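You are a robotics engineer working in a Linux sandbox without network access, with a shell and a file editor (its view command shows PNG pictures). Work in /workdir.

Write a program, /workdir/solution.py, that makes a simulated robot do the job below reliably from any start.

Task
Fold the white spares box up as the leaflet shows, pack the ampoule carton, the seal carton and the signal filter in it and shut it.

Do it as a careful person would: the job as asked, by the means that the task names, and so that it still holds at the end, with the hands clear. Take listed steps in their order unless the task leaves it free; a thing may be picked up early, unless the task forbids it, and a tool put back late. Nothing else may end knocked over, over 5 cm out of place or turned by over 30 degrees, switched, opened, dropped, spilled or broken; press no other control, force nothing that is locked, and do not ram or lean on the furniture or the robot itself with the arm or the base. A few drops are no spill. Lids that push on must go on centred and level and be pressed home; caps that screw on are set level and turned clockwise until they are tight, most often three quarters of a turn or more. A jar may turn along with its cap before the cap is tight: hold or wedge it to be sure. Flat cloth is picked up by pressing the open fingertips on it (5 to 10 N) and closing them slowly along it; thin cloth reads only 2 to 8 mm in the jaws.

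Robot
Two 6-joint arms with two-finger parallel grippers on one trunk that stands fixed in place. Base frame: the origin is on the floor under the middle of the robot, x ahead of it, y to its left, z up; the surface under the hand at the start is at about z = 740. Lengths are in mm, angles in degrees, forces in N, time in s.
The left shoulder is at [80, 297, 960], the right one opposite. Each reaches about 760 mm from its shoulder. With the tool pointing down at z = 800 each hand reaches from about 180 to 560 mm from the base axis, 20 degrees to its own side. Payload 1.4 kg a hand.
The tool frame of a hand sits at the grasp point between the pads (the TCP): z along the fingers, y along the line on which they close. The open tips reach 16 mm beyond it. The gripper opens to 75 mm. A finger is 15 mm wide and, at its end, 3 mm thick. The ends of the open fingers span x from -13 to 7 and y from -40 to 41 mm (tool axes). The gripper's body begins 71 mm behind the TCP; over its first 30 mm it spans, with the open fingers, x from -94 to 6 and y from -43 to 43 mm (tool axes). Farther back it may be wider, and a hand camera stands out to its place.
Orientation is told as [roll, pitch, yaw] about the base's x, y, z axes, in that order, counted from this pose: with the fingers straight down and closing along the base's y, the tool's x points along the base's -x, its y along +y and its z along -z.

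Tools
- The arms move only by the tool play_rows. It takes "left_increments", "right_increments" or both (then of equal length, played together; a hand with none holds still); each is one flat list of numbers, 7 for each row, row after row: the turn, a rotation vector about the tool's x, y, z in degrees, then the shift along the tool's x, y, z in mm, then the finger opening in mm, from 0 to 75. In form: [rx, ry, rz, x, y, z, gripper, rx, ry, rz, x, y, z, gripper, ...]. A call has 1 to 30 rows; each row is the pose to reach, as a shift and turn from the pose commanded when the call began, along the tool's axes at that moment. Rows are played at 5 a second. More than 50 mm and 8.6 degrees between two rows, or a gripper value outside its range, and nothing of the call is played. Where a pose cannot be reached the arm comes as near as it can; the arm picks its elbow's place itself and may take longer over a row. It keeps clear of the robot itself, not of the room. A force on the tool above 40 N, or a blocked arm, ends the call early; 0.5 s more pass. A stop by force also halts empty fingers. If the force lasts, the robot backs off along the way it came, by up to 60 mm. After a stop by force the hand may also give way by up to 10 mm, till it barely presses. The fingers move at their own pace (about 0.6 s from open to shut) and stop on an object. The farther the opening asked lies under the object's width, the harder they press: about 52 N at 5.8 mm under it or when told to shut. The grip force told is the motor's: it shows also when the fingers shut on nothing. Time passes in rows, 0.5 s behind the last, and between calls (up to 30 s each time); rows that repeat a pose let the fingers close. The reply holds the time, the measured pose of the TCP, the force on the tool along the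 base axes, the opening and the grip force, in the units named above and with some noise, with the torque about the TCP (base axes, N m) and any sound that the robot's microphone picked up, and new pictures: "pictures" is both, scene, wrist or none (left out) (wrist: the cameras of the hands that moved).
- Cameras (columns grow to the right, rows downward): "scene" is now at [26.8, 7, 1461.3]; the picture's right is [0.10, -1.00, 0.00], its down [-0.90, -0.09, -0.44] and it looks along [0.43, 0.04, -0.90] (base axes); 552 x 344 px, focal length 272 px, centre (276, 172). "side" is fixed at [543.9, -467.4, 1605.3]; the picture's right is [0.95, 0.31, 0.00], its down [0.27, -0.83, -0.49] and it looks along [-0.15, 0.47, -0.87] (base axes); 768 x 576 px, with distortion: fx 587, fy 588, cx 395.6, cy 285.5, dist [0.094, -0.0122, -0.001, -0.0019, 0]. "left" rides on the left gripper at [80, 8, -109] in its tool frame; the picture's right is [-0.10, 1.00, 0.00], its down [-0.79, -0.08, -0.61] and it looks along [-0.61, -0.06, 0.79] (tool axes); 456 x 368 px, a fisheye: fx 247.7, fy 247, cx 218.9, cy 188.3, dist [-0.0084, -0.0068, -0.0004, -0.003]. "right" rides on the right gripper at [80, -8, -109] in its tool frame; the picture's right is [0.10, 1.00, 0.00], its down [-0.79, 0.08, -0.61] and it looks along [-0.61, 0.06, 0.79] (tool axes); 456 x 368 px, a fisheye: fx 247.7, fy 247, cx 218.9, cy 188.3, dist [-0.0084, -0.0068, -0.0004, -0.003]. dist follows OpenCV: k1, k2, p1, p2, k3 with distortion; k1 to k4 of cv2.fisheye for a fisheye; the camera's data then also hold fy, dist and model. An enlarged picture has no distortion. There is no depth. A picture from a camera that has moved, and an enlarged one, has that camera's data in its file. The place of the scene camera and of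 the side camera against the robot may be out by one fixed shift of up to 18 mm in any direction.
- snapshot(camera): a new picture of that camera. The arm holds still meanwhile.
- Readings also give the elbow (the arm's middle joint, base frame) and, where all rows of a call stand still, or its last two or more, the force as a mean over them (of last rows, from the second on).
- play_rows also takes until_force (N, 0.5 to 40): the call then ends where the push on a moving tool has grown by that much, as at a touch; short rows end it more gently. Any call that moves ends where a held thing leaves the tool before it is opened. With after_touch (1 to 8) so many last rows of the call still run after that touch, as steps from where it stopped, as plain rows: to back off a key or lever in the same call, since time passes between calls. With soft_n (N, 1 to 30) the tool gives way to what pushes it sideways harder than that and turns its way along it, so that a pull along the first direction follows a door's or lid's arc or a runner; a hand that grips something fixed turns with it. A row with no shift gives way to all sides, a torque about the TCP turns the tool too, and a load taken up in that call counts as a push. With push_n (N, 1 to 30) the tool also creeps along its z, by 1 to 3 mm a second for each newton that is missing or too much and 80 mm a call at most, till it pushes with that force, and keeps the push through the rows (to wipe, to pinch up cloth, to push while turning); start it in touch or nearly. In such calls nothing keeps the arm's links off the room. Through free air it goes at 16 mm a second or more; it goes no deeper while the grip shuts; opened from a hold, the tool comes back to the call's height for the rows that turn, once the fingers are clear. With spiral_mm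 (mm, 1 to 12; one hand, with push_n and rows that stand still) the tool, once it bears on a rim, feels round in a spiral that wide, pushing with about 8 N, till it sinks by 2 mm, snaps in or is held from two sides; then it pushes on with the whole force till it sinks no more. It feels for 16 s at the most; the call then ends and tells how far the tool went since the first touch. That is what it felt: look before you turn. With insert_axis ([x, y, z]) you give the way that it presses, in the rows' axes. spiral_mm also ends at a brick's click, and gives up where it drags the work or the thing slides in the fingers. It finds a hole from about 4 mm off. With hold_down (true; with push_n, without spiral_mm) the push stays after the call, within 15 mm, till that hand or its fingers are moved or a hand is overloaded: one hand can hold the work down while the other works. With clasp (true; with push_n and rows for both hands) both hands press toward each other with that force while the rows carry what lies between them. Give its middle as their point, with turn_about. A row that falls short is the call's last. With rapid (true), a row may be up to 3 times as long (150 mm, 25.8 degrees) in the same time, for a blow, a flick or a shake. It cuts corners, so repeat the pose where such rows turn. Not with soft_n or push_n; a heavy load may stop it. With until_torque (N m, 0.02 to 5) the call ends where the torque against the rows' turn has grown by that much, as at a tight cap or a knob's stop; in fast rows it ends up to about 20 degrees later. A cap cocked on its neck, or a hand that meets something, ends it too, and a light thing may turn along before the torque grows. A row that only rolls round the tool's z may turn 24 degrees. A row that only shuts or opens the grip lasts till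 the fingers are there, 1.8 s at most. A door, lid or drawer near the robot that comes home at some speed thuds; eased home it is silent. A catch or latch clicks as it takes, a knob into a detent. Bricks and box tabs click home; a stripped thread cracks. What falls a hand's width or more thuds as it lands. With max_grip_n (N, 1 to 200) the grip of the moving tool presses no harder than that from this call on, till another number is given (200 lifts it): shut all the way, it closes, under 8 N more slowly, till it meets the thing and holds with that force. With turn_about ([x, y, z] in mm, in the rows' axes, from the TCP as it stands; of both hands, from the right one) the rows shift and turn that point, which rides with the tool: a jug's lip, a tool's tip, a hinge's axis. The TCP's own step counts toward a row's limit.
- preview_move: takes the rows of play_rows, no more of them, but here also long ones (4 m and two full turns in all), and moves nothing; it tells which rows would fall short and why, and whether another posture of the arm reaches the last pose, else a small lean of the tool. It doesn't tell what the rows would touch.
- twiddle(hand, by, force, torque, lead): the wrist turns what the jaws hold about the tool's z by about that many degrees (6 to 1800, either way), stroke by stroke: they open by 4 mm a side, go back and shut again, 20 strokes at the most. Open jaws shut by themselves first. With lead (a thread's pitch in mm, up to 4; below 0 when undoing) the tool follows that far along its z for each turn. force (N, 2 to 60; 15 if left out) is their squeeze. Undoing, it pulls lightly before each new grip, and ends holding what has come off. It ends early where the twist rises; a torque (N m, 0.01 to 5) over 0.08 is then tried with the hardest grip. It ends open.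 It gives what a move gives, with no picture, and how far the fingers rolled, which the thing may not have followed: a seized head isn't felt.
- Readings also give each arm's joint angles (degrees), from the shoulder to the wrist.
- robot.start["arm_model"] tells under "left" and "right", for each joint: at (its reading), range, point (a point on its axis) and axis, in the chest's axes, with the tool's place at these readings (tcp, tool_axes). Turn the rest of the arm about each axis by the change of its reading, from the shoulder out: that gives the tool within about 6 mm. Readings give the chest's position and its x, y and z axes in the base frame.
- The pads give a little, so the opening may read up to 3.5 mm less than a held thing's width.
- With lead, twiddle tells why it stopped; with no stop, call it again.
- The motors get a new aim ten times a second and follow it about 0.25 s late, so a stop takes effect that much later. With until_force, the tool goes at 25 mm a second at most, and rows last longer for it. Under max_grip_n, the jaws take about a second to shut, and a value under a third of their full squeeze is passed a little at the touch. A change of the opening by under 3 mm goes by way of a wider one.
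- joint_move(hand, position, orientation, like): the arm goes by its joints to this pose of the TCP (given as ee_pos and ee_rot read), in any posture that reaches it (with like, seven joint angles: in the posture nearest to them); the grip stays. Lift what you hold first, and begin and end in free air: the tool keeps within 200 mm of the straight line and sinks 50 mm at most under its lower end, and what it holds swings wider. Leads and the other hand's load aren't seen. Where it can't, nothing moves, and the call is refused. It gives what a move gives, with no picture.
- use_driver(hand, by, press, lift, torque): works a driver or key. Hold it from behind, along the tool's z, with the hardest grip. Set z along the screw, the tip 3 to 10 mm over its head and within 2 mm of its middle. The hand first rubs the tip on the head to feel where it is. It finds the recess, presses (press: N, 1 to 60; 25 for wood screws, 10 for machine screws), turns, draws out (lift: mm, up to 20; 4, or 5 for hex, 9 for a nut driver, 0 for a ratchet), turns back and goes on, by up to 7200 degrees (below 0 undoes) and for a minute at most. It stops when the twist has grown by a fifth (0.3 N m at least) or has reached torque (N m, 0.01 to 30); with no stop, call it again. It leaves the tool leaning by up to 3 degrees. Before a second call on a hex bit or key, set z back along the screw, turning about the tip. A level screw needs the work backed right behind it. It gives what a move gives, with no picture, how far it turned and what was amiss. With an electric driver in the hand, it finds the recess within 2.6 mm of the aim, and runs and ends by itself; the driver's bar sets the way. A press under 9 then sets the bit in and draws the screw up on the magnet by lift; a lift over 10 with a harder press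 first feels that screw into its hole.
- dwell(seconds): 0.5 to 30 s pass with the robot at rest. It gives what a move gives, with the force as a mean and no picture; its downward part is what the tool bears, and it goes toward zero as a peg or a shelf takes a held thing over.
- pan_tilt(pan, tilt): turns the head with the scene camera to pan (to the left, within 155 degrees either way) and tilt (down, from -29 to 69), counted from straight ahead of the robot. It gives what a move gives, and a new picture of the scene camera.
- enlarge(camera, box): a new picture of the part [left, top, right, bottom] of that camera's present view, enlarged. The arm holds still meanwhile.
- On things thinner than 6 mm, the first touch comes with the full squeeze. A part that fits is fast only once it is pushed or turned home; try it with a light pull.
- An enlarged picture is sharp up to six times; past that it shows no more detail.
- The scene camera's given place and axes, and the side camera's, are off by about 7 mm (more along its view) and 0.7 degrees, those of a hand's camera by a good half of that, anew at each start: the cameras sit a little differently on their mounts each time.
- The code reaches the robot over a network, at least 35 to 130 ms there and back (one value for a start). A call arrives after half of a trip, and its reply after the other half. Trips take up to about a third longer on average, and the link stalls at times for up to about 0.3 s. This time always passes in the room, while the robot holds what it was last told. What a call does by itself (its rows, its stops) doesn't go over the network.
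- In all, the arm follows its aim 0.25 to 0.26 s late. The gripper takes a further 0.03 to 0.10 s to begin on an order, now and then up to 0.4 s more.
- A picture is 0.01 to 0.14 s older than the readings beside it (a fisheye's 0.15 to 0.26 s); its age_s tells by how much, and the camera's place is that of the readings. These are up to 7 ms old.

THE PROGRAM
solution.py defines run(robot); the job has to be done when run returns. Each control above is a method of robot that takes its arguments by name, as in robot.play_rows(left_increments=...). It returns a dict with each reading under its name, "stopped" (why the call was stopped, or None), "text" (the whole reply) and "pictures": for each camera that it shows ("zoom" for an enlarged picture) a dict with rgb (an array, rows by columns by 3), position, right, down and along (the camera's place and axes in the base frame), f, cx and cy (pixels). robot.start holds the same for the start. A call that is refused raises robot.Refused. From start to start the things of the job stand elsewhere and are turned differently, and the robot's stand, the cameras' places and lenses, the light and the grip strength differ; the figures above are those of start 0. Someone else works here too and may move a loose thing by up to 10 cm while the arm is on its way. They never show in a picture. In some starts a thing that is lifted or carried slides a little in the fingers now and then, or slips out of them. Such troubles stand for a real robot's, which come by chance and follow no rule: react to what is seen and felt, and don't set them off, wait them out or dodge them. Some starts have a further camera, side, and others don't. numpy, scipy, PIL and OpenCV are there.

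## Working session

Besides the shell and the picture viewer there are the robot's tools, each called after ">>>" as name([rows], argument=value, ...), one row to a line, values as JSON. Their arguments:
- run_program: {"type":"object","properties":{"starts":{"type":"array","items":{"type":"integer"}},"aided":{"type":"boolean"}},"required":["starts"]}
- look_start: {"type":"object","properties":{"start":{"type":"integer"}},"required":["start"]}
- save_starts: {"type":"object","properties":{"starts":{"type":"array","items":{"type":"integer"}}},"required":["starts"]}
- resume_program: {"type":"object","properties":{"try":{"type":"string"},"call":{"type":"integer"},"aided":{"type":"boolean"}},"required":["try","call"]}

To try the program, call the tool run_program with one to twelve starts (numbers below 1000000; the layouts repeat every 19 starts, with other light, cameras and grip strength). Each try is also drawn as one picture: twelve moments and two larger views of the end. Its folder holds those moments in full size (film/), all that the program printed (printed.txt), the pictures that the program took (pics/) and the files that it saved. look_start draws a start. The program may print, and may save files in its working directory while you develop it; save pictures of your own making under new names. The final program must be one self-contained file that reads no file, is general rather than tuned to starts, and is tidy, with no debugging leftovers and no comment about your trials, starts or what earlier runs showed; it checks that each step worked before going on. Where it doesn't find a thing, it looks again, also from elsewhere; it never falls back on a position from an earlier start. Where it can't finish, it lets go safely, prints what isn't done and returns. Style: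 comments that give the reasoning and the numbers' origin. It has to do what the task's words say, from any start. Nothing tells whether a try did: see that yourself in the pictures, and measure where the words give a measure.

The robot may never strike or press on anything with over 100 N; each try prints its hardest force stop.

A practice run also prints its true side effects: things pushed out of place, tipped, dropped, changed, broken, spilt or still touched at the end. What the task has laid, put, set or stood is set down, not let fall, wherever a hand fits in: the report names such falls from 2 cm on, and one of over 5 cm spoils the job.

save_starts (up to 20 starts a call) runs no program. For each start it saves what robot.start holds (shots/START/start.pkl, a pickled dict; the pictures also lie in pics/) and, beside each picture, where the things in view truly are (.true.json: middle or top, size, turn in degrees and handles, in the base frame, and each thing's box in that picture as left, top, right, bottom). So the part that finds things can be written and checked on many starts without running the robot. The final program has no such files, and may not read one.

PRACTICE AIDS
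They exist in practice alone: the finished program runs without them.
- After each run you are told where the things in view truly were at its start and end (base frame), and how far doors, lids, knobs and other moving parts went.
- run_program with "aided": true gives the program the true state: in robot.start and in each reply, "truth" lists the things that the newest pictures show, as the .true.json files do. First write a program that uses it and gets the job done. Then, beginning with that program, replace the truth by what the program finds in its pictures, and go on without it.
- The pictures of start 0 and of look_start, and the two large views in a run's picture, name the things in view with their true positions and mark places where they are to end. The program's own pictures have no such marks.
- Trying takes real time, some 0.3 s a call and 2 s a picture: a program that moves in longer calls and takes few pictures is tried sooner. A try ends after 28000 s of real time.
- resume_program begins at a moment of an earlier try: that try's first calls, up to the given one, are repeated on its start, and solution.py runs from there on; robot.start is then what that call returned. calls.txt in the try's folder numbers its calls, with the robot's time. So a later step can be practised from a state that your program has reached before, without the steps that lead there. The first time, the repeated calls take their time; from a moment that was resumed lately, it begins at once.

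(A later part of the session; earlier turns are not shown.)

```bash
cd /workdir && cat src/steps.py
```

```text
# ---------------------------------------------------------------- the leaflet's steps
def across(box, v, h, tilt, gap, finger=0, push=(0, 0), u=0):
    """A hand that closes along v, its camera toward the robot and its wrist tilted toward the lid's end of the box.

    At (v, h) is the fingertip on the lid's side (finger=1) or that on the front's (-1); push is along v and upward.
    """
    R = tool_axes(box.R @ [0, -sin(tilt), -cos(tilt)], -box.flip * box.R[:, 0])
    return touching(box(box.flip * u, v, h), R, gap, [0, box.flip * finger * gap / 2, 16], box.R @ [0, *push])


def ear_pose(box, arm, name, angle, height, gap):
    """The hand on an ear, 33 mm out from its crease. At 90 degrees its camera is toward the robot."""
    su, sv = np.sign(PANELS[name][1])
    p = box.copy(**{name: angle}).point(name, su * 141, sv * 111)
    p[2] = TABLE + height
    pose = Pose(p, rv(UP * su * sv * (angle - 90)) @ tool_axes(-UP, -box.flip * box.R[:, 0]), gap)
    # Where the wrist's roll ends short of that, the jaws stay a little open and one finger pushes.
    roll = arm.joints(pose)[0][5]
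    short = roll - np.clip(roll, arm.limits[5, 0] + 4, arm.limits[5, 1] - 4)
    return pose.but(R=rv(-short * arm.sense[5] * pose.R[:, 2]) @ pose.R, gap=max(gap, 10 + abs(short) if abs(short) > 4 else 0))


class Job(Creaser):
    @property
    def hands(self):
        """The arm at the front wall's end of the box, and that at the lid's."""
        return self.rig.arms[::-self.box.flip]

    def prepare(self):
        self.survey()
        for arm in self.rig.arms:
            self.calibrate(arm)
        self.clear_table()

    def raise_sides(self):
        """First the side that is easier to reach: it is then the handle to move the box by."""
        poses = partial(self.crease_poses, self.box)
        self.creases(sorted(SIDES, key=lambda side: -self.roomiest(poses, self.crease_options(side))[1]), 82)

    # -- ears
    def fold_ear(self, arm, name, hold):
        """Take an ear between the pads and swing it to 160 degrees. Held there, it sets so that it rests at about 90."""
        rig, now = self.rig, self.box.angle[name]
        self.fly(arm, ear_pose(self.box, arm, name, now, 95, 55))
        self.look(arm, {name: (now - 24, now + 20)})
        now, upright = self.box.angle[name], self.box.copy(**{PANELS[name][0]: 88})     # the pads draw the side upright
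        pose = partial(ear_pose, upright, arm, name)
        rig.must(arm, *[ear_pose(self.box, arm, name, now, height, 55 if now < 45 else 40) for height in (70, 44)])
        rig.must(arm, *[pose(angle, 44, 0) for angle in np.linspace(now, 160, 23)], spin=42)
        hand(self, name, arm)  # DEV
        rig.call('dwell', seconds=hold)
        rig.must(arm, *[pose(angle, 44, 0) for angle in np.arange(152, 85, -8)], *[pose(88, height, 30) for height in (44, 44, 110)], spin=42)
        self.look(arm, {name: (-24, 120)})

    def fold_ears(self, end, least):
        """One hand holds the box down by its other end."""
        names = [end + ' ear-', end + ' ear+'][::self.box.flip]
        arm, holder = self.hands[::1 if end == 'front' else -1]

        def holding(box):
            if end == 'front':
                return across(box, 170, CARD, 15, 0, push=(0, -15))
            return across(box, *((-78, 51) if box.angle['front'] > 70 else (-155, CARD)), -25, 0, push=(0, -15))

        def action():
            self.arrange(lambda box: [(holder, holding(box))] + [(arm, ear_pose(box, arm, name, angle, height, 30))
                                                                 for name in names for angle, height in ((0, 95), (90, 44), (160, 44))], at_home=True)
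            self.park(arm)
            self.press(holder, holding(self.box))
            for name in names:
                if self.box.angle[name] < least:
                    self.fold_ear(arm, name, 3 if end == 'front' else 10)
            self.park(arm)
            self.release(holder)

        self.attempt(action, lambda: min(self.box.angle[name] for name in names) >= least, dict.fromkeys(names, (-24, 120)))

    def turn_ears_in(self):
        self.fold_ears('front', 74)
        self.fold_ears('back', 84)      # with less, the back wall rides on the ears' lower edges and jams

    # -- the double front wall
    @staticmethod
    def side_grip(box):
        return Pose(box(-103 * box.flip, -20, 36), tool_axes(-UP, box.R[:, 1]), 40)

    @staticmethod
    def rolling(box):
        """The way of one fingertip: up behind the front wall, over the inner wall and down with it.

        The other finger follows outside the front wall and keeps it up.
        """
        arc = [(-81.5 - 80 * cos(t), 80 * sin(t), -35, gap, (push * sin(t), push * cos(t)))
               for t, gap, push in ((14, 0, 0), (30, 0, 3), (45, 0, 3), (60, 0, 3), (75, 75, 3))]
        over = [(-81, 85, -35, 75, (4, 0)), (-62, 76, -32, 75, (3, -3)), (-48, 60, -28, 60, (1, -5)), (-44, 44, -24, 45, (0, -6)),
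                (-48, 28, -8, 38, (0, -5)), (-53, 14, 10, 32, (0, -3))]
        return [across(box, v, h, tilt, gap, 1 + 3 / max(gap, 3), push, -20) for v, h, tilt, gap, push in arc + over]

    def latch(self, arm):
        """The two tabs stand on the base, short of their slots. Rolling the pinched wall lifts them over and sinks them."""
        rig, box, heard = self.rig, self.box, self.rig.clicks

        def pinch(tilt, width, gap, press=2):
            pose = across(box, -83 + width / 2, 30, tilt, gap, u=-20)
            return touching(pose.p + pose.R @ TIP, pose.R, gap, [0, 0, -2], -press * UP)

        for _ in range(3):
            rig.must(arm, pinch(10, 20, 0), pinch(10, 20, 0), spin=15, max_grip_n=25)
            rig.must(arm, pinch(2, 14, 0), pinch(-4, 10, 0), pinch(-4, 10, 0), spin=15)
            hand(self, 'lift', arm)  # DEV
            rig.must(arm, pinch(0, 10, 0), pinch(0, 10, 0), spin=15, max_grip_n=200)
            for _ in range(2):
                if arm.gap > 9.6:       # wider than two walls with the ears between: take a new bite
                    rig.must(arm, *[pinch(tilt, 10, arm.gap + 4) for tilt in (0, 5)], *[pinch(tilt, 10, 0) for tilt in (5, 5, 5, -2, -2)], spin=15)
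            hand(self, 'full', arm)  # DEV
            for tilt in (5, 10, 14, 17, 20):
                rig.must(arm, pinch(tilt, 10, 0, 12), spin=15)
                if rig.clicks >= heard + 2:
                    break
            hand(self, 'sunk %d' % tilt, arm)  # DEV
            rig.must(arm, *[pinch(0, 10, 22)] * 3, spin=15)
            if rig.clicks >= heard + 2:
                break
        rig.must(arm, across(box, -76, 80, 0, 22, u=-20))
        return rig.clicks > heard

    def roll_front(self):
        rig, (arm, helper), clicked = self.rig, self.hands, []

        def holding(box):
            return across(box, 30, CARD, 30, 0, push=(0, -20), u=-20)

        def action():
            self.arrange(lambda box: [(helper, self.side_grip(box)), (helper, holding(box)), (arm, across(box, -215, 10, -35, 0, u=-20))]
                         + [(arm, pose) for pose in self.rolling(box)[4::3]], at_home=True)
            self.park(helper)
            self.fly(arm, across(self.box, -215, 40, -35, 0, u=-20))
            self.look(arm)
            box, flat = self.box, self.box.angle['front'] < 20
            rig.must(arm, across(box, -215, 10, -35, 0, u=-20))
            if flat:        # the other hand lifts the box by a side, so that a fingertip gets under the wall
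                grip = self.side_grip(box)
                self.fly(helper, grip.raised(50))
                rig.must(helper, grip, grip.but(gap=0))
                rig.must(helper, grip.but(gap=0).raised(40))
                hand(self, 'lifted', helper)  # DEV
            rig.must(arm, across(box, -160, 8, -35, 0, u=-20))
            if flat:
                rig.must(helper, grip.but(gap=0).raised(3), grip.raised(3), grip.raised(70))
            self.press(helper, holding(box))
            if flat:
                self.look(arm, {'front': (0, 20)})
            path = self.rolling(self.box)
            rig.must(arm, *path[:-1], speed=60)
            hand(self, 'rolled', arm)  # DEV
            self.release(helper)
            self.watch(helper, self.box(0, -30, 0))
            rig.must(arm, path[-1], speed=60)
            clicked.append(self.latch(arm))
            self.box = self.box.copy(top=82, inner=98)
            self.look(arm, {'front': (40, 100)})

        # A wall that has not latched springs back to about 60 degrees.
        self.attempt(action, lambda: any(clicked) and self.box.angle['front'] > 84, {'front': (0, 100), 'top': (0, 90), 'inner': (0, 100)})

    # -- the lid
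    def crease_lid(self):
        """Wings and flap can only be creased while the lid lies on the table. The far wing first: it is near the leaflet."""
        self.creases(['wing+', 'wing-'][::self.box.flip], 92)
        self.creases(['flap'], 58)

    @staticmethod
    def flap_grip(box, back, gap, pull=0):
        """The hand on the flap with the back wall at this angle. The flap unbends by about a third of that."""
        bent = box.copy(back=back, flap=box.angle['flap'] - back / 3)
        pose = across(box, 0, 0, 90 - back - bent.angle['flap'], gap)
        return Pose(bent.point('flap', 0, 312.7), pose.R, gap, pull * unit(bent.point('lid', 0, 282.7) - box(0, 81.5, 0)), np.zeros(3))

    @staticmethod
    def pushing_up(box):
        """A fingertip goes in under the lid and pushes the back wall up, with what its crease (0.3 N m) and friction take."""
        path = []
        for angle in (12, 20, 30, 45, 60, 75, 90):
            force, drag = min(angle / 60, 1) * 300 * sin(angle) / 33, 0.5 * (angle < 90)
            push = force * (-sin(angle) - drag * cos(angle)), force * (cos(angle) - drag * sin(angle))
            path.append(across(box, 84 + 33 * cos(angle) / sin(angle), 28 + angle / 18, 58, 0, push=push))
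        return path

    def raise_back(self):
        rig, (holder, arm) = self.rig, self.hands

        def holding(box):
            return across(box, 10, CARD, -25, 0, push=(0, -20))

        def action():
            self.arrange(lambda box: [(holder, holding(box)), (arm, across(box, 310, 26, 55, 0)), (arm, self.pushing_up(box)[-1]),
                                      (arm, self.flap_grip(box.copy(flap=58), 55, 0, 8))], at_home=True)
            self.park(holder)
            self.fly(arm, across(self.box, 340, 90, 40, 30))
            self.look(arm)
            box = self.box
            self.press(holder, holding(box))
            if box.angle['back'] < 12:      # lift the lid by its flap till the crease keeps it off the table
                grip = self.flap_grip(box, box.angle['back'], 30)
                rig.must(arm, grip.but(p=grip.p - 45 * grip.R[:, 2]), grip, grip.but(gap=0))
                rig.must(arm, *[self.flap_grip(box, back, 0, 8) for back in (15, 25, 40, 55, 55, 55)], spin=30)
                hand(self, 'swing', arm)  # DEV
                rig.must(arm, self.flap_grip(box, 40, 0, 3), self.flap_grip(box, 25, 0))
                rig.must(arm, arm.goal.but(gap=40), arm.goal.but(gap=40, p=arm.goal.p - 50 * arm.goal.R[:, 2]))
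                hand(self, 'off', arm)  # DEV
            rig.must(arm, across(box, 330, 110, 40, 0), across(box, 310, 26, 55, 0), speed=160)
            path = self.pushing_up(box)
            rig.must(arm, *path, speed=50)
            hand(self, 'up', arm)  # DEV
            rig.call('dwell', seconds=10)
            rig.must(arm, *[pose.but(push=pose.push / 3) for pose in path[-2:2:-1]], across(box, 290, 40, 58, 0), speed=70)
            self.release(holder)
            self.box = box.copy(back=45, lid=8, flap=50)
            self.look(holder, {'back': (0, 80), 'lid': (-4, 40)})

        self.fold_ears('back', 82)
        self.attempt(action, lambda: self.box.angle['back'] > 33, {'back': (0, 80), 'lid': (-4, 40), 'flap': (20, 70)})

    # -- packing
    def place_for(self, box, name):
        """The cartons lie in a row on their own side of the box and the filter beside them, with room for the fingers."""
        u, v = {'ampoule carton': (-40, -26), 'seal carton': (51, -26), 'signal filter': (0, 36)}[name]
        return Item(name, box(box.flip * u, 2 + box.flip * v, CARD + ITEM_HEIGHT / 2), box.yaw)

    def places_inside(self, name):
        """An item's own place, or the nearest free ones if something has got there."""
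        own, taken = self.place_for(self.box, name), self.others(name)
        places = [Item(name, own.p + self.box.R @ [du, dv, 0], own.yaw + turn) for du, dv in grid((110, 10), (84, 6)) for turn in (0, 90)]
        places = [place for place in places if (abs(self.box.local(place.outline(18))[:, :2] - [0, 2]) < [88, 72]).all()
                  and all(apart(place.outline(14), thing) > 1 for thing in taken)]
        if not places:
            raise Trouble('there is no room left for the %s' % name)
        return sorted(places, key=lambda place: np.linalg.norm(place.p - own.p) + place.yaw - own.yaw)

    def pack(self):
        arms = {name: self.rig.arms[int(name != 'signal filter')] for name in ITEMS}
        arranged = []

        def poses(box, *turns):
            return [(arms[name], self.grip_of(self.place_for(box, name), turned).raised(60)) for name, turned in zip(ITEMS, turns)]

        self.attempt(lambda: arranged.append(self.arrange(poses, list(product((1, -1), repeat=3)))), lambda: arranged)
        for _ in range(2):      # the second round finds them all in their places, unless one has been shifted
            for name in ITEMS:
                self.locate(name)
                self.bring(name, partial(self.places_inside, name), self.packed)

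    # -- shutting
    def shut(self):
        rig, (arm, clamp) = self.rig, self.hands

        def behind(box, v, tilt, push, h=30):
            """The lower fingertip on the back wall; the upper one bends the lid over as the hand stands up."""
            return across(box, v, h, tilt, 60, 1, (-push, -min(push / 3, 4)))

        def before(box, v, push=0):
            return across(box, v, 35, -65, 0, push=(push, 0))

        def tucking(box, v, h, push=(0, 0)):
            """The upper fingertip on the flap; the lower one meets the front wall when the flap is in far enough."""
            return across(box, v, h, -66, 42, 1, push)

        def on_lid(box, h, push=0):
            return across(box, -60, h, -35, 0, push=(0, -push))

        def action():
            self.arrange(lambda box: [(clamp, behind(box, 280, 60, 0)), (clamp, behind(box, 83, 33, 15)), (arm, before(box, -140)),
                                      (arm, tucking(box, -66, 56, (15, -4))), (arm, on_lid(box, 51, 10))], at_home=True)
            self.park(clamp)
            self.fly(arm, before(self.box, -150))
            self.look(arm)
            box = self.box
            self.fly(clamp, behind(box, max(box.local(box.edges())[:, 1].max() + 60, 150), 60, 0))
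            rig.together({clamp: behind(box, min(200, box.local(clamp.goal.p)[1]), 60, 0), arm: before(box, -84)}, 100)
            for v, tilt, push in ((130, 60, 2), (100, 60, 5), (83, 60, 12), (83, 40, 12), (83, 40, 2)):
                rig.together({clamp: behind(box, v, tilt, push), arm: before(box, -83, push)}, 50)
            hand(self, 'clamped', clamp)  # DEV
            rig.must(arm, before(box, -140))
            self.box = box.copy(back=90, lid=70)
            self.look(arm, {'lid': (46, 90)})
            box = self.box
            tip, hinge = box.local(box.point('flap', 0, 322)), box.local(box.point('flap', 0, 283))
            rig.must(arm, tucking(box, -135, hinge[2] + 10), tucking(box, tip[1] - 3, hinge[2] + 6), speed=80)
            rig.settle(arm)
            for tilt, push, *finger in ((40, 2, -87, 89), (40, 6, -76, 80, (6, -1)), (40, 15, -66, 76, (15, 0)), (36, 15, -66, 65, (15, -3)),
                                        (33, 15, -66, 56, (15, -4)), (33, 3, -70, 58, (3, 0))):
                rig.together({clamp: behind(box, 83, tilt, push, 28), arm: tucking(box, *finger)}, 30)
                hand(self, 'tuck', arm, [0, box.flip * 21, 16])  # DEV
            rig.must(arm, tucking(box, -100, 62), tucking(box, -100, 120), on_lid(box, 100))
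            rig.must(arm, on_lid(box, 70, 2), on_lid(box, 60, 3), on_lid(box, 53, 3), on_lid(box, 53, 3), speed=40)
            hand(self, 'pressed', arm)  # DEV
            drawn = clamp.goal.but(p=clamp.goal.p - 25 * clamp.goal.R[:, 2])
            rig.must(clamp, drawn.raised(0), drawn.raised(80))
            rig.must(arm, on_lid(box, 56), on_lid(box, 90), speed=30)
            rig.must(arm, before(box, -150).raised(60))
            self.watch(clamp, box(0, 0, 0))
            rig.call('dwell', seconds=5)
            self.box = box.copy(back=89, lid=91, flap=88)
            self.look(arm, lid_loose)

        lid_loose = {'back': (40, 94), 'lid': (30, 98)}
        self.attempt(action, lambda: self.box.angle['back'] > 84 and self.box.angle['back'] + self.box.angle['lid'] > 177, lid_loose)


def run(robot):
    job = Job(robot)
    steps = [('finding things', job.prepare), ('the sides', job.raise_sides), ('the ears', job.turn_ears_in), ('the front wall', job.roll_front),
             ('the wings and the flap', job.crease_lid), ('the back wall', job.raise_back), ('packing', job.pack), ('shutting', job.shut)]
    for k, (_, step) in enumerate(steps):
        try:
            step()
        except Trouble as trouble:
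            print('Not done: %s (%s).' % (', '.join(what for what, _ in steps[k:]), trouble))
            break
    with suppress(Trouble):
        job.stand_clear()
```

```bash
cd /workdir && cat src/see.py src/find.py
```

```text
# ---------------------------------------------------------------- cameras and the fit of the box to a picture
class View:
    """A picture with its camera. The pose may be replaced by a better one."""

    def __init__(self, picture, doubt=(0, 0)):
        self.doubt = doubt                                                # how far the pose may be out: mm, degrees
        self.rgb = np.asarray(picture['rgb'])
        self.p = np.array(picture['position'], float)
        self.R = Rot.from_matrix(np.column_stack([picture[k] for k in ('right', 'down', 'along')])).as_matrix()
        self.f = np.array([picture['f'], picture.get('fy', picture['f'])], float)
        self.c = np.array([picture['cx'], picture['cy']]) - 0.5          # to indices of pixel centres
        self.fisheye = picture['dist'] if picture.get('model') == 'fisheye' else None
        # White card against brown table and brown flutes shows best in blue; the logarithm takes the light's level out.
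        blue = self.rgb[..., 2].astype(np.float32)
        self.level = np.log(blue + 0.1 * np.percentile(blue, 90) + 1).astype(np.float32)
        self.hidden = np.zeros(blue.shape, np.uint8)
        if self.fisheye is not None:                                      # the lens is black beyond 56 degrees
            rows, columns = np.indices(blue.shape)
            self.hidden[np.hypot(columns - self.c[0], rows - self.c[1]) > 0.96 * self.f[0]] = 1

    def project(self, P):
        d = (P - self.p) @ self.R
        if self.fisheye is None:
            return self.c + self.f * d[..., :2] / np.maximum(d[..., 2:], 1e-3)
        r = np.linalg.norm(d[..., :2], axis=-1, keepdims=True) + 1e-9
        t = np.minimum(np.arctan2(r, d[..., 2:]), 1.3)
        return self.c + self.f * d[..., :2] / r * t * (1 + sum(k * t ** (2 * i + 2) for i, k in enumerate(self.fisheye)))

    def ray(self, pixel):
        xy = (np.asarray(pixel, float) - self.c) / self.f
        if self.fisheye is not None:
            r = t = np.linalg.norm(xy, axis=-1, keepdims=True) + 1e-9
            for _ in range(6):
                t = r / (1 + sum(k * t ** (2 * i + 2) for i, k in enumerate(self.fisheye)))
            xy = xy / r * np.tan(np.minimum(t, 1.4))
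        d = np.concatenate([xy, np.ones_like(xy[..., :1])], -1) @ self.R.T
        return d / np.linalg.norm(d, axis=-1, keepdims=True)

    def on_level(self, pixel, z):
        d = self.ray(pixel)
        return self.p + d * (z - self.p[2]) / np.minimum(d[..., 2:], -1e-3)

    def shows(self, pixel, margin=3):
        h, w = self.hidden.shape
        x, y = np.round(pixel).astype(int).T
        within = (x >= margin) & (x < w - margin) & (y >= margin) & (y < h - margin)
        return within & (self.hidden[y.clip(0, h - 1), x.clip(0, w - 1)] == 0)

    def hide(self, points, margin=0):
        """Mark what the convex hull of these points covers."""
        points = points[(points - self.p) @ self.R[:, 2] > 5]
        if len(points) > 2:
            hull = cv2.convexHull(self.project(points).clip(-3000, 3000).astype(np.int32))
            cv2.fillConvexPoly(self.hidden, hull, 1)
            cv2.polylines(self.hidden, [hull], True, 1, 2 * margin + 1)


def sample(image, pixel):
    pixel = np.asarray(pixel, np.float32)
    flat = pixel.reshape(pixel.shape[0], -1, 2)
    return cv2.remap(image, flat[..., 0], flat[..., 1], cv2.INTER_LINEAR,
                     borderMode=cv2.BORDER_REPLICATE).reshape(pixel.shape[:-1] + image.shape[2:])


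def first_panel(frames, eye, P):
    """How far along each line from the eye through P the first panel lies (1 is at P; inf if there is none)."""
    nearest = np.full(len(P), np.inf)
    for R, t, (parent, _, _, outline) in zip(frames[0], frames[1], PANELS.values()):
        e, d = (eye - t) @ R, (P - eye) @ R
        with np.errstate(divide='ignore', invalid='ignore'):
            for w in (-CARD / 2, CARD / 2):
                s = (w - e[2]) / d[:, 2]
                uv = e[:2] + s[:, None] * d[:, :2]
                hit = (s > 0) & (s < nearest) & (uv >= np.min(outline, 0)).all(1) & (uv <= np.max(outline, 0)).all(1)
                if hit.any():
                    hit[hit] = inside(outline, uv[hit])
                    for slot in SLOTS if parent is None else []:
                        hit[hit] = ~inside(slot, uv[hit])
                    nearest[hit] = s[hit]
    return nearest


def visible_edges(view, box, only=None):
    """Where the picture should step from white to darker: panel, point, direction of the edge and way to the dark."""
    frames = box.frames()
    pick = np.ones(len(EDGE_PANEL), bool) if only is None else only[EDGE_PANEL]
    panel, beyond = EDGE_PANEL[pick], EDGE_BEYOND[pick]
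    R = frames[0][panel]
    P = np.einsum('nij,nj->ni', R, EDGE_POINT[pick]) + frames[1][panel]
    out, normal = np.einsum('nij,nj->ni', R, EDGE_OUT[pick]), R[:, :, 2]
    along = np.cross(normal, out)
    to_eye = view.p - P
    distance = np.linalg.norm(to_eye, axis=1)
    across = np.cross(along, to_eye)
    across /= np.linalg.norm(across, axis=1, keepdims=True)
    across *= np.sign(np.sum(across * out, 1) + 1e-9)[:, None]
    face = normal * np.sign(np.sum(normal * to_eye, 1))[:, None] * CARD / 2
    cut = beyond < 0
    # The brown cut face counts once it is most of a pixel wide.
    flutes = cut & (np.sum(out * to_eye, 1) / distance * CARD * view.f[0] / distance > 0.8)
    # A crease is an outline where both its panels lie to one side of the line of sight.
    into_parent = np.einsum('nij,nj->ni', frames[0][beyond], EDGE_OUT[pick])
    rim = ~cut & (np.sum(into_parent * across, 1) < -0.1)
    near = np.where(cut[:, None], P + face, P + across * CARD / 2)
    seen = first_panel(frames, view.p, near + 0.3 * across) > 1 - 4 / distance
    clear = np.isinf(first_panel(frames, view.p, near + 1.2 * across))
    use = seen & (flutes | (clear & (cut | rim)))
    # The far border of a cut face shows too where white card lies behind it.
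    far = P - face
    behind = first_panel(frames, view.p, far + 1.2 * across)
    use_far = seen & flutes & (behind > 1) & np.isfinite(behind)
    panel, P = np.r_[panel[use], panel[use_far]], np.r_[near[use], far[use_far]]
    along, dark = np.r_[along[use], along[use_far]], np.r_[across[use], -across[use_far]]
    pixel = view.project(P)
    tangent = view.project(P + 0.1 * along) - pixel
    n = np.column_stack([-tangent[:, 1], tangent[:, 0]]) / (np.linalg.norm(tangent, axis=1, keepdims=True) + 1e-12)
    n *= np.sign(np.sum((view.project(P + 0.1 * dark) - pixel) * n, 1))[:, None]
    ok = view.shows(pixel) & ((P - view.p) @ view.R[:, 2] > 20)
    return panel[ok], P[ok], pixel[ok], n[ok], frames


def steps(view, pixel, n, reach):
    """The fall in brightness along each normal, every half pixel from -reach to reach, averaged over 5 pixels of edge."""
    s = np.arange(-reach - 1, reach + 1.1, 0.5)
    line = pixel[:, None] + s[:, None] * n[:, None]
    tangent = np.column_stack([-n[:, 1], n[:, 0]])[:, None]
    level = sum(sample(view.level, line + k * tangent) for k in (-2, 0, 2)) / 3
    return s[2:-2], level[:, :-4] - level[:, 4:]


STEP = 0.13      # least fall of the log brightness, over 2 pixels, that counts as an edge; grain gives about 0.03


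def support(view, box, only=None, reach=1.5):
    """How many of the edge points that should show do show, and how many should."""
    _, _, pixel, n, _ = visible_edges(view, box, only)
    if len(pixel) == 0:
        return 0.0, 0
    return float(np.clip(steps(view, pixel, n, reach)[1].max(1) / STEP - 0.5, 0, 1).sum()), len(pixel)


def edge_rows(view, box, reach):
    """For each edge point found: how far (pixels) the picture's edge lies from it, and how that changes with the
    camera's pose, the box's pose and the creases."""
    panel, P, pixel, n, frames = visible_edges(view, box)
    if len(P) == 0:
        return np.zeros(0), np.zeros((0, 6)), np.zeros((0, 6 + len(NAMES)))
    s, fall = steps(view, pixel, n, reach)
    peak = (fall[:, 1:-1] >= fall[:, :-2]) & (fall[:, 1:-1] > fall[:, 2:]) & (fall[:, 1:-1] > STEP)
    k = np.argmax(peak * np.minimum(fall[:, 1:-1], 0.5) * np.exp(-0.5 * (s[1:-1] / reach) ** 2), 1) + 1
    a, b, c = (fall[np.arange(len(k)), k + j] for j in (-1, 0, 1))
    offset = np.where(peak.any(1), s[k] + 0.25 * (a - c) / np.minimum(a - 2 * b + c, -1e-6), 0)
    found = peak.any(1) & view.shows(pixel + offset[:, None] * n)
    slope = np.column_stack([np.sum((view.project(P + 0.1 * e) - pixel) * n, 1) / 0.1 for e in np.eye(3)])
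    folding = np.einsum('nji,ji->nj', np.cross(P[:, None] - frames[2], slope[:, None]), frames[3]) * CARRIES[panel]
    return (offset[found], -np.c_[slope, np.radians(np.cross(P - view.p, slope))][found],
            np.c_[slope, np.radians(np.cross(P - box.o, slope)), np.radians(folding)][found])


def fit(views, box, place=(0, 0), tilt=(0, 0), folds={}, reaches=(6, 4, 3, 2, 2)):
    """Move the cameras, the box and its creases till the model's edges lie on the pictures'.

    The arguments tell how far each may be out (mm, degrees); 0 holds it. Views and box are changed in place.
    Returns the information matrix of the first camera's pose, and the standard error of each crease.
    """
    sigma = np.r_[np.repeat([view.doubt for view in views], 3), place[0], place[0], tilt[0], tilt[1], tilt[1], place[1],
                  [folds.get(name, 0) for name in NAMES]]
    free = sigma > 0
    prior = np.diag(sigma[free] ** -2.0)
    moved = np.zeros(len(sigma))
    for reach in reaches:
        offset, of_camera, of_box = zip(*(edge_rows(view, box, reach) for view in views))
        offset, J = np.concatenate(offset), np.c_[block_diag(*of_camera), np.concatenate(of_box)]
        step = np.zeros(len(sigma))
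        for scale in (reach, reach / 2, max(reach / 4, 0.5), max(reach / 6, 0.5)):
            # Neighbouring points share their errors, so each counts as one good to only a pixel and a half.
            weight = 1 / (1 + ((offset - J @ step) / scale) ** 2) ** 2 / 1.5 ** 2
            H = J.T @ (J * weight[:, None])
            step[free] = np.linalg.solve(H[np.ix_(free, free)] + prior, (J.T @ (weight * offset))[free] - prior @ moved[free])
        moved += step
        *cameras, whole, turns = np.split(step, 6 * np.arange(1, len(views) + 2))
        for view, change in zip(views, cameras):
            view.p, view.R = view.p + change[:3], rv(change[3:]) @ view.R
        box.o, box.R = box.o + whole[:3], rv(whole[3:]) @ box.R
        for name, turn in zip(NAMES, turns):
            box.angle[name] += turn
    error = np.zeros(len(sigma))
    error[free] = np.sqrt(np.diag(np.linalg.inv(H[np.ix_(free, free)] + prior)))
    return H[:6, :6], dict(zip(NAMES, error[-len(NAMES):]))


def agreement(view, pixel, n, blur):
    """For each set of edge points, how many of them lie near an edge of the picture that runs their way."""
    smooth = cv2.GaussianBlur(view.level, (0, 0), blur)
    fall = -np.dstack([cv2.Sobel(smooth, cv2.CV_32F, 1, 0), cv2.Sobel(smooth, cv2.CV_32F, 0, 1)]) / 8
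    fall *= (view.hidden == 0)[..., None] / np.maximum(np.linalg.norm(fall, axis=2, keepdims=True), 0.08 / blur)
    fall[[0, -1]] = fall[:, [0, -1]] = 0
    return (np.sum(sample(fall, pixel) * n, -1).clip(0) ** 2).sum(1)


def grid(*spans):
    """All combinations of steps from -limit to limit, for each (limit, step)."""
    return np.stack(np.meshgrid(*[step * np.arange(-round(limit / step), round(limit / step) + 1) for limit, step in spans]), -1).reshape(-1, len(spans))


def aim(view, box, spread):
    """Turn the camera, by up to spread degrees, to where the most edges agree: the start for fit."""
    _, P, _, n, _ = visible_edges(view, box)
    turns = view.R @ Rot.from_rotvec(grid((spread, 0.8), (spread, 0.8), (spread, 2)), degrees=True).as_matrix()
    view.R = turns[agreement(view, view.project(view.p + (P[::2] - view.p) @ turns @ view.R.T), n[::2], 2).argmax()]


def shift(views, box, loose, distance, turn):
    """The box, moved and turned on the table to where the most edges of its known panels agree."""
    step = max(2, distance / 20)
    moves = grid((distance, step), (distance, step), (turn, max(1, turn / 8)))
    turns = Rot.from_rotvec(moves[:, 2:] * UP, degrees=True).as_matrix()
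    score = -1e-3 * np.linalg.norm(moves, axis=1)
    for view in views:
        panel, P, _, n, _ = visible_edges(view, box)
        known = np.flatnonzero(~moving_with(loose)[panel])
        known = known[::max(2, len(known) * len(moves) // 2000000)]       # that many take a second
        if len(known):
            moved = box.o + (P[known] - box.o) @ turns.transpose(0, 2, 1) + moves[:, None] * [1, 1, 0]
            score += agreement(view, view.project(moved), n[known], max(1, 0.4 * step * view.f[0] / np.linalg.norm(view.p - box.o)))
    return box.moved(*moves[score.argmax()])


# ---------------------------------------------------------------- finding things in the scene picture
GRID = 3.0       # mm per cell of the table's map
MAP = np.dstack(np.meshgrid(np.arange(60, 800, GRID), np.arange(-680, 680, GRID), [TABLE], indexing='ij')).reshape(-1, 454, 3)


def logs(view):
    """The picture as logarithms, which take the light's level out: brightness, blue against red, green against red."""
    r, g, b = np.log(view.rgb.astype(np.float32) + 4).transpose(2, 0, 1)
    return np.dstack([(r + g + b) / 3, b - r, g - r])


def table_map(view):
    """The same laid out on the table, and where it shows."""
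    pixel = view.project(MAP + CARD * UP)
    shown = view.shows(pixel.reshape(-1, 2)).reshape(MAP.shape[:2])
    return *sample(cv2.GaussianBlur(logs(view), (0, 0), 0.7), pixel).transpose(2, 0, 1), shown


def stencil(outlines, yaw):
    """Outlines (mm), turned and drawn at the map's scale about the middle of a square."""
    shape = np.zeros((201, 201), np.uint8)
    for outline in outlines:
        cells = np.array(outline) @ rv([0, 0, yaw])[:2, :2].T / GRID + 100
        cv2.fillPoly(shape, [np.round(cells[:, ::-1]).astype(np.int32)], 1)
    return shape


def best_match(image, plus, minus):
    """Where on the map the mean under one stencil most exceeds that under another, and by how much."""
    padded = cv2.copyMakeBorder(image.astype(np.float32), *[100] * 4, cv2.BORDER_CONSTANT, value=0)
    score = cv2.matchTemplate(padded, (plus / plus.sum() - minus / minus.sum()).astype(np.float32), cv2.TM_CCORR)
    return score.max(), MAP[np.unravel_index(score.argmax(), score.shape)]


def whiteness(view):
    """On the map: 0.5 for white card, -0.5 for the table, 0 where it is hidden."""
    bright, blue, _, shown = table_map(view)
    middle = shown & (abs(MAP[..., 1]) < 450) & (MAP[..., 0] > 230) & (MAP[..., 0] < 520)   # table and blank, little else
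    dull, full = np.percentile((bright + blue)[middle], [30, 85])
    return np.where(shown, np.clip((bright + blue - dull) / (full - dull), 0, 1) - 0.5, 0)


def blank_guesses(view):
    """Places of the flat blank, best first: white within its outline and not white just outside."""
    white, guesses = whiteness(view), []
    for yaw in range(0, 360, 3):
        shape = stencil([np.subtract(outline, [0, 70]) for _, _, _, outline in PANELS.values()], yaw)
        score, p = best_match(white, shape, cv2.dilate(shape, np.ones((11, 11), np.uint8)) - shape)
        guesses.append((score, Box(*(p - rv([0, 0, yaw]) @ [0, 70, 0])[:2], yaw)))
    peaks = [g for k, g in enumerate(guesses) if g[0] >= max(guesses[k - 1][0], guesses[(k + 1) % len(guesses)][0])]
    return [box for _, box in sorted(peaks, key=lambda g: -g[0])[:4]]


def find_blank(view):
    """The flat blank in a scene picture, or None. The camera's pose is corrected by it."""
    p, R = view.p, view.R
    for box in blank_guesses(view):
        view.p, view.R = p, R
        fit([view], box, place=(30, 5), reaches=(6, 5, 4, 3, 2, 2))
        shown, due = support(view, box, reach=0.5)
        if due > 200 and shown > 0.8 * due:
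            return box
    view.p, view.R = p, R
    return None


def rectangle(x0, x1, y0, y1):
    return [(x0, y0), (x1, y0), (x1, y1), (x0, y1)]


class Surroundings:
    """The table, as far as it shows, and the leaflet: an A3 card that leans back by 26 degrees."""

    def __init__(self, view, box):
        _, blue, green, shown = table_map(view)
        covered = inside(cv2.convexHull(box.edges()[:, :2].astype(np.float32))[:, 0], MAP[..., :2].reshape(-1, 2)).reshape(shown.shape)
        # The wood is redder than the card in any light; wall, floor and leaflet are not.
        brown = shown & (blue < np.median(blue[covered & shown]) - 0.2) & (green < np.median(green[covered & shown]) - 0.09)
        brown = cv2.morphologyEx(brown.astype(np.uint8), cv2.MORPH_OPEN, np.ones((7, 7), np.uint8)).astype(bool)
        labels = cv2.connectedComponents((brown | covered).astype(np.uint8))[1]
        # The robot's platform may hide the near edge, but there is table under the blank's middle part.
        self.table = cv2.convexHull(np.r_[MAP[brown & (labels == labels[covered][0])], box.footing()][:, :2].astype(np.float32))
        # The leaflet's foot: no wood beyond it, wood before it and to both sides.
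        known = shown & ~cv2.dilate(covered.astype(np.uint8), np.ones((3, 3), np.uint8)).astype(bool)
        bare = (0.5 - brown) * known * (MAP[..., 0] > box.o[0])
        card, wood = [rectangle(0, 40, -210, 210)], [rectangle(-24, -3, -210, 210), rectangle(-24, 40, 222, 260), rectangle(-24, 40, -260, -222)]
        matches = [(*best_match(bare, stencil(card, yaw), stencil(wood, yaw)), yaw) for yaw in range(-30, 31)]
        score, self.foot, yaw = max(matches, key=lambda match: match[0])
        self.R = rv([0, 0, yaw])
        if DEBUG: print(score)  # DEV
        if score < 0.6:
            raise Trouble('the leaflet was not found')

    def on_table(self, p):
        """How far a point lies within the table's edge."""
        return cv2.pointPolygonTest(self.table, (float(p[0]), float(p[1])), True)

    def off_leaflet(self, points):
        """How far the nearest of these points is from the leaflet."""
        depth, across, height = ((points - self.foot) @ self.R).T
        return np.max([height * sin(26) - depth * cos(26), abs(across) - 210, height - 265], 0).min()


# Length and width, in the order of packing. All three are 20 mm high.
ITEMS = {'ampoule carton': (92, 48), 'seal carton': (62, 42), 'signal filter': (94, 30)}
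ITEM_HEIGHT = 20.0


@dataclass
class Item:
    name: str
    p: np.ndarray       # its middle
    yaw: float          # of its length

    def outline(self, more=0.0):
        """Points round its top, with room for the fingers at its long sides if more is given."""
        length, width = ITEMS[self.name]
        around = [(x, y) for x in (-1, -0.5, 0, 0.5, 1) for y in (-1, 0, 1)]
        points = [(x * length / 2, y * (width / 2 + more * (abs(x) < 0.6)), ITEM_HEIGHT / 2) for x, y in around]
        return self.p + np.array(points) @ rv(UP * self.yaw).T


def item_colour(name, bright, blue, green):
    """How much of an item's colour there is; 0 is about half way from the table to it.

    Blue against red is about 0 for white and black, -0.45 for the table, 0.85 for the blue carton and -1.3 for the orange.
    """
    if name == 'ampoule carton':
        return blue - 0.3
    if name == 'seal carton':
        return np.minimum(-0.8 - blue, 2 * (-0.38 - green))
    return np.minimum(np.percentile(bright, 65) - 0.7 - bright, 0.5 - abs(blue))


def item_guesses(view, name, around):
    """Where the table has most of an item's colour. Its coloured rim is only a pixel wide here, too little for a fit."""
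    *colours, shown = table_map(view)
    score = cv2.GaussianBlur(((item_colour(name, *colours) + 0.1).clip(0) * shown).astype(np.float32), (0, 0), 15 / GRID)
    peaks = np.argwhere((score == cv2.dilate(score, np.ones((31, 31), np.uint8))) & (score > 0.01))
    places = [MAP[i, j] for i, j in sorted(peaks, key=lambda ij: -score[ij[0], ij[1]])]
    return [p for p in places if around.on_table(p) > -10 and around.off_leaflet(p[None]) > 0][:3]


def item_shape(view, name, contour, z):
    """The item whose outline is most like this patch of the picture, and by how much (mm) they differ."""
    ways, yaws, rounding = np.arange(0, 180, 5), np.arange(0, 180.0)[:, None], 21
    normals = np.column_stack([cos(ways), sin(ways)])
    length, width = (70, 30) if name == 'signal filter' else ITEMS[name]
    outline = view.on_level(contour, z)
    corner, sight = outline[:, :2].min(0) - 5, outline.mean(0) - view.p
    if not 30 < np.ptp(outline, axis=0).max() < 150:
        return np.inf, None
    # Rounding the patch off takes away the filter's two sockets, which are dark in some lights and bright in others.
    patch = cv2.fillPoly(np.zeros((160, 160), np.uint8), [np.round(outline[:, :2] - corner).astype(np.int32)], 1)
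    patch = cv2.morphologyEx(patch, cv2.MORPH_OPEN, cv2.getStructuringElement(cv2.MORPH_ELLIPSE, (rounding, rounding)))
    if not patch.any():
        return np.inf, None
    # Seen askew, a block looks like its footprint smeared along the line of sight. Compare the widths in all directions.
    reach = (np.argwhere(patch)[:, ::-1] + corner) @ normals.T
    widths = np.ptp(reach, axis=0) - abs(normals @ sight[:2] * ITEM_HEIGHT / sight[2])
    misses = widths - rounding - (length - rounding) * abs(cos(ways - yaws)) - (width - rounding) * abs(sin(ways - yaws))
    best = misses.std(1).argmin()
    middle = np.linalg.lstsq(normals, (reach.max(0) + reach.min(0)) / 2, rcond=None)[0]
    return np.hypot(misses[best].std(), misses[best].mean() / 2), Item(name, np.r_[middle, z], yaws[best, 0])


def find_item(view, name, around):
    """The patch on the table that has an item's colour and outline, or None. Several shades are tried: lights differ."""
    colour = item_colour(name, *cv2.GaussianBlur(logs(view), (0, 0), 0.8).transpose(2, 0, 1))
    found = []
    for least in (-0.12, 0, 0.12, 0.25):
        mask = cv2.morphologyEx((colour > least).astype(np.uint8), cv2.MORPH_CLOSE, np.ones((3, 3), np.uint8))
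        contours = cv2.findContours(mask, cv2.RETR_LIST, cv2.CHAIN_APPROX_NONE)[0]
        found += [item_shape(view, name, c[:, 0], TABLE + ITEM_HEIGHT / 2) for c in contours if len(c) > 40 and view.shows(c[:, 0]).mean() > 0.5]
    found = [(miss, item) for miss, item in found if miss < 5 and around.on_table(item.p) > -60 and around.off_leaflet(item.p[None]) > 0]
    if DEBUG: print('      ', name, [(round(m, 1), *i.p[:2].round()) for m, i in found])  # DEV
    return min(found, key=lambda pair: pair[0])[1] if found else None
DEBUG = False  # DEV
```

```bash
cd /workdir && W=230 ./l3 53 16 roll_front | head -40; echo ======; W=230 ./l3 53 19 roll_front crease_lid; echo =====; W=230 ./l3 53 28 roll_front | head -30
```

```text
MARK roll_front 348 543.8
arrange () fine False fits 15 target [365. -70.] 0.0 score 15
move_box right ['side+', -20, -1] room 23
  look32 236/285 235/295 392/446 [328.1 -65.7  -0.1] y6.1 s+=79   TRUE s+=79 | 320 -63 742 y6 t0
  look33 256/296 244/292 439/486 [362.6 -69.1  -0.1] y0.3   TRUE | 353 -67 741 y0 t0
  look34 223/312 126/133 539/589 [362.  -71.8   0.3] y0.3   TRUE | 353 -67 741 y0 t0
lifted l t579 [-103.4  -18.    55.6] F [-0.1  0.4 -1.6] g 1.9 58.0 | 352 -65 760 y1 t8
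  look35 108/215 121/176 346/399 [360.1 -57.8  -0. ] y1.1 fw=5   TRUE fw=3 top=2 iw=2 | 350 -52 741 y1 t0
rolled r t594 [-20.1 -63.3  35.5] F [-0.8 -0.2  6.5] g 38.4 0.2 fw=91 top=36 iw=85 | 350 -52 741 y1 t0
    > play_rows stopped in row 3 (right hand): the held thing left the tool; the commanded pose is now the measured one
TROUBLE the right hand was stopped on its way fw=88 top=37 iw=99 | 348 -51 741 y1 t0
  look36 615/677 [356.5 -47.4  -0.3] y1.0 fw=45 top=61? iw=18?   TRUE fw=50 top=20 iw=53 | 348 -42 741 y1 t0
  look37 171/258 130/136 634/677 [357.3 -43.6   0.3] y1.1 fw=45 top=61 iw=18   TRUE fw=50 top=20 iw=53 | 348 -42 741 y1 t0
rolled r t634 [-29.5 -87.1  18.6] F [-5.3 -3.7  2.7] g 38.9 4.3 fw=61 top=22 iw=62 | 348 -42 741 y1 t0
    > play_rows stopped in row 7 (right hand): the held thing left the tool; the commanded pose is now the measured one
TROUBLE the left hand was stopped on its way fw=54 top=21 iw=53 | 350 -36 741 y0 t0
  look38 489/589 [358.1 -40.6  -0.2] y0.4 fw=98? top=2? iw=3? s-=79   TRUE fw=50 top=21 iw=53 | 350 -35 741 y0 t0
  look39 97/226 133/138 505/601 [360.3 -37.5   0.4] y0.5 fw=97 top=2 iw=3 s-=78   TRUE fw=50 top=21 iw=53 | 350 -35 741 y0 t0
rolled r t672 [-29.7 -91.   19.4] F [-2.6 -3.   1.1] g 37.6 0.1 fw=57 top=21 iw=53 | 350 -35 741 y0 t0
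lift r t684 [-13.3 -70.9  24.6] F [-0.2  2.7  6. ] g 2.4 24.7 s+=79 fw=84 top=-1 iw=8 | 356 -19 741 y2 t0
full r t685 [-16.5 -73.2  24.3] F [-4.3 -1.5  5. ] g 2.2 57.8 s+=79 fw=87 top=-2 iw=8 | 357 -22 741 y2 t0
sunk 20 r t690 [-15.5 -67.6  25.1] F [-6.3 -0.6 16.6] g 2.2 58.0 s-=69 s+=69 fe-=149 fe+=149 fw=104 top=-2 iw=8 | 357 -22 741 y2 t0
lift r t695 [-10.  -76.8  24.1] F [-0.1  1.3  6.9] g 2.5 25.1 s-=68 s+=68 fw=85 top=-2 iw=9 | 361 -26 741 y1 t0
full r t696 [-12.1 -78.5  23.7] F [-4.2 -2.4  7.8] g 2.4 57.6 s-=68 s+=68 fw=88 top=-2 iw=8 | 361 -27 741 y1 t0
sunk 20 r t701 [-10.7 -72.   24.2] F [-0.2  0.4 16. ] g 2.4 57.1 s-=66 s+=65 fe-=144 fe+=143 fw=105 top=-2 iw=8 | 361 -27 741 y1 t0
lift r t707 [ -9.5 -77.9  24.3] F [1.7 1.5 6.8] g 2.5 24.3 s-=66 s+=65 fw=86 top=-2 iw=6 | 363 -28 741 y1 t0
full r t708 [-11.8 -78.2  24. ] F [-1.5  0.   5.5] g 2.3 57.8 s-=66 s+=65 fw=88 top=-2 iw=5 | 363 -28 741 y1 t0
sunk 20 r t713 [-11.6 -73.4  24.4] F [-2.8 -0.1 14.8] g 2.3 57.9 s-=64 s+=63 fe-=140 fe+=139 fw=105 top=-2 iw=5 | 363 -28 741 y1 t0
  look40 153/290 172/334 329/484 [371.7 -24.7   0.3] y-0.5 fw=74 top=83 iw=99 s-=78   TRUE s-=65 s+=65 fw=58 top=12 iw=34 | 362 -22 742 y-1 t0
arrange () fine True fits 26 target [365. -70.] 0.0 score 15
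move_box right ['side-', 20, -1] room 30
  look41 32/260 50/295 29/231 [360.   -7.3  -0.1] y2.4 fw=74 top=83 iw=99 s-=78   TRUE s-=65 fw=58 top=12 iw=34 | 336 45 741 y-2 t0
TROUBLE the box is not where it was thought to be s-=65 fw=58 top=12 iw=34 | 336 45 741 y-2 t0
  look42 400/591 [343.   39.5  -0.2] y-2.2 fw=95 top=-3? iw=-3? s-=74   TRUE | 336 45 741 y-2 t0
Traceback (most recent call last):
  File "solution.py", line 1919, in run
    getattr(job, f)()
    ~~~~~~~~~~~~~~~^^
  File "solution.py", line 1681, in roll_front
    self.attempt(action, lambda: any(clicked) and self.box.angle['front'] > 84, {'front': (0, 100), 'top': (0, 90), 'inner': (0, 100)})
======
MARK roll_front 380 587.5
arrange () fine False fits 16 target [375.  70.] 180.0 score 14
move_box left ['side-', -20, -1] room 30
  look35 183/245 239/288 399/467 [335.9  72.7  -0.3] y173.8   TRUE | 326 70 742 y174 t0
  look36 224/281 248/293 439/500 [373.7  69.   -0.4] y179.3   TRUE | 363 67 742 y180 t0
  look37 236/308 148/153 516/582 [374.1  71.4  -0. ] y179.2   TRUE | 363 67 742 y180 t0
lifted r t622 [104.  -15.3  53.8] F [ 0.9  3.4 -1.4] g 2.2 51.5 | 361 65 759 y180 t8
  look38 88/203 137/148 332/392 [369.9  57.7  -0. ] y179.0 fw=6   TRUE fw=4 top=2 iw=2 | 359 53 741 y179 t0
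rolled l t638 [ 20.7 -68.5  48.8] F [ 3.3 -3.8 15.8] g 38.4 0.0 fe-=103 fe+=102 fw=92 top=53 iw=38 | 359 53 741 y179 t0
lift l t648 [ 15.9 -71.9  21.7] F [-2.2  1.9  5.2] g 11.9 23.5 fw=89 top=71 iw=103 | 360 50 742 y179 t0
full l t649 [ 19.8 -72.9  21.1] F [1.  0.  5.6] g 9.5 51.9 fw=90 top=70 iw=108 | 360 50 742 y179 t0
    > play_rows heard: click, click
sunk 17 l t653 [ 16.  -63.7  20.3] F [-1.2 -4.  16.7] g 11.8 52.0 fw=91 top=80 iw=100 | 362 40 741 y179 t0
  look39 145/243 216/309 359/483 [368.1  54.1  -0.3] y179.4 fw=91 top=83 iw=99 s+=74   TRUE fw=90 top=80 iw=99 | 359 51 742 y180 t0
MARK crease_lid 428 657.2
=====
MARK roll_front 510 786.9
arrange () fine False fits -14 target [375. -70.] 0.0 score 14
move_box left ['side-', -20, 1] room 30
  look51 146/172 176/199 8/13 [358.9 -28.9  -0.1] y4.9 s+=78   TRUE s+=77 | 348 -28 742 y5 t0
  look52 162/187 202/232 26/30 [373.3 -68.3   0.1] y0.9 s+=77   TRUE s+=77 | 362 -68 742 y1 t0
  look53 284/312 125/134 556/578 [374.8 -65.5  -0. ] y0.8 s+=77   TRUE s+=77 | 362 -68 742 y1 t0
lifted l t823 [-105.1  -16.5   51.7] F [-2.8  6.3 -0.3] g 2.1 60.0 s+=77 | 360 -66 759 y1 t8
  look54 153/201 107/156 324/389 [370.  -49.1  -0.6] y1.6 fw=4 s+=78   TRUE s+=77 fw=2 top=2 iw=2 | 357 -51 741 y2 t0
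rolled r t838 [-21.4 -64.4  44. ] F [-2.7 -3.6 14.1] g 38.1 0.3 fe-=109 fe+=114 fw=91 top=84 iw=14 | 357 -51 741 y2 t0
lift r t848 [-18.9 -72.2  51.9] F [ 0.4 -1.9 23.4] g 0.0 46.3 fe-=100 fe+=102 fw=91 top=85 iw=4 | 358 -49 741 y2 t0
full r t850 [-21.5 -73.3  51.8] F [-4.  -4.5 24.6] g 0.0 46.2 fe-=100 fe+=102 fw=91 top=85 iw=4 | 358 -49 741 y2 t0
sunk 20 r t854 [-23.8 -90.5   2.4] F [-4.4 -6.6  7.4] g 0.0 46.2 s+=79 fw=31 top=94 iw=10 | 358 4 742 y-1 t0
lift r t860 [-20.2 -78.7   6.9] F [ 1.6  1.6 -0.5] g 0.0 33.4 s+=79 fw=47 top=52 iw=5 | 354 13 742 y1 t0
full r t861 [-21.2 -79.6  10. ] F [-2.5 -0.6 -0.5] g 0.0 33.9 s+=79 fw=47 top=52 iw=5 | 354 13 742 y1 t0
sunk 20 r t866 [-20.7 -82.4   2. ] F [-1.6 -3.5  6.3] g 0.0 33.6 s+=79 fw=37 top=91 iw=9 | 355 13 742 y2 t0
lift r t872 [-21.3 -78.3   6.9] F [1.6 1.  0.3] g 0.2 34.0 s+=79 fw=47 top=52 iw=5 | 355 15 742 y1 t0
full r t873 [-20.6 -79.4  10.3] F [-0.9 -0.3  0.1] g 0.2 34.2 s+=79 fw=47 top=52 iw=5 | 355 15 742 y1 t0
sunk 20 r t877 [-19.6 -81.5   1.6] F [-1.  -2.3  5.1] g 0.2 33.6 s+=79 fw=36 top=91 iw=10 | 356 15 742 y2 t0
  look55 79/278 33/269 123/474 [370.3 -33.3  -0.3] y1.4 fw=65? top=82 iw=98 s+=79   TRUE s+=79 fw=45 top=52 iw=5 | 356 15 742 y1 t0
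TROUBLE the box is not where it was thought to be s+=79 fw=45 top=52 iw=5 | 356 15 742 y1 t0
  look56 452/586 [368.   15.5  -0.7] y1.4 fw=97 top=-1? s+=79   TRUE  | 356 15 742 y1 t0
arrange () fine True fits 3 target [375. -70.] 0.0 score 14
move_box left ['side-', 20, 1] room 30
  look57 135/195 68/118 3/20 [367.7  14.6  -0. ] y1.5 fw=97 top=-1   TRUE s+=79 fw=45 top=52 iw=5 | 356 15 742 y1 t0
  look58 145/216 125/266 24/30 [375.9 -71.3  -0.2] y0.5 fw=95 top=-1   TRUE s+=78 fw=45 top=52 iw=5 | 363 -71 742 y0 t0
  look59 83/219 130/137 442/518 [375.8 -65.4   0.5] y0.2 fw=97 top=-1 s+=79   TRUE s+=78 fw=45 top=52 iw=5 | 363 -71 742 y0 t0
rolled r t934 [-26.3 -84.   16.7] F [-2.3 -2.1  1.4] g 38.1 0.6 s+=78 fw=64 top=52 iw=5 | 363 -71 741 y0 t0
lift r t945 [-12.9 -62.   24.5] F [-1.5  1.6  9.8] g 1.9 49.1 s+=77 fw=82 top=7 iw=-2 | 369 -44 741 y1 t0
full r t946 [-14.  -61.9  24.1] F [-0.9  0.6  8.8] g 2.1 60.0 s+=77 fw=84 top=7 iw=-2 | 369 -44 741 y1 t0
sunk 20 r t950 [-14.8 -55.8  23.2] F [-4.4  0.6 16.8] g 2.1 60.3 s-=71 s+=71 fe-=144 fe+=146 fw=102 top=6 iw=-2 | 370 -44 741 y1 t0
```

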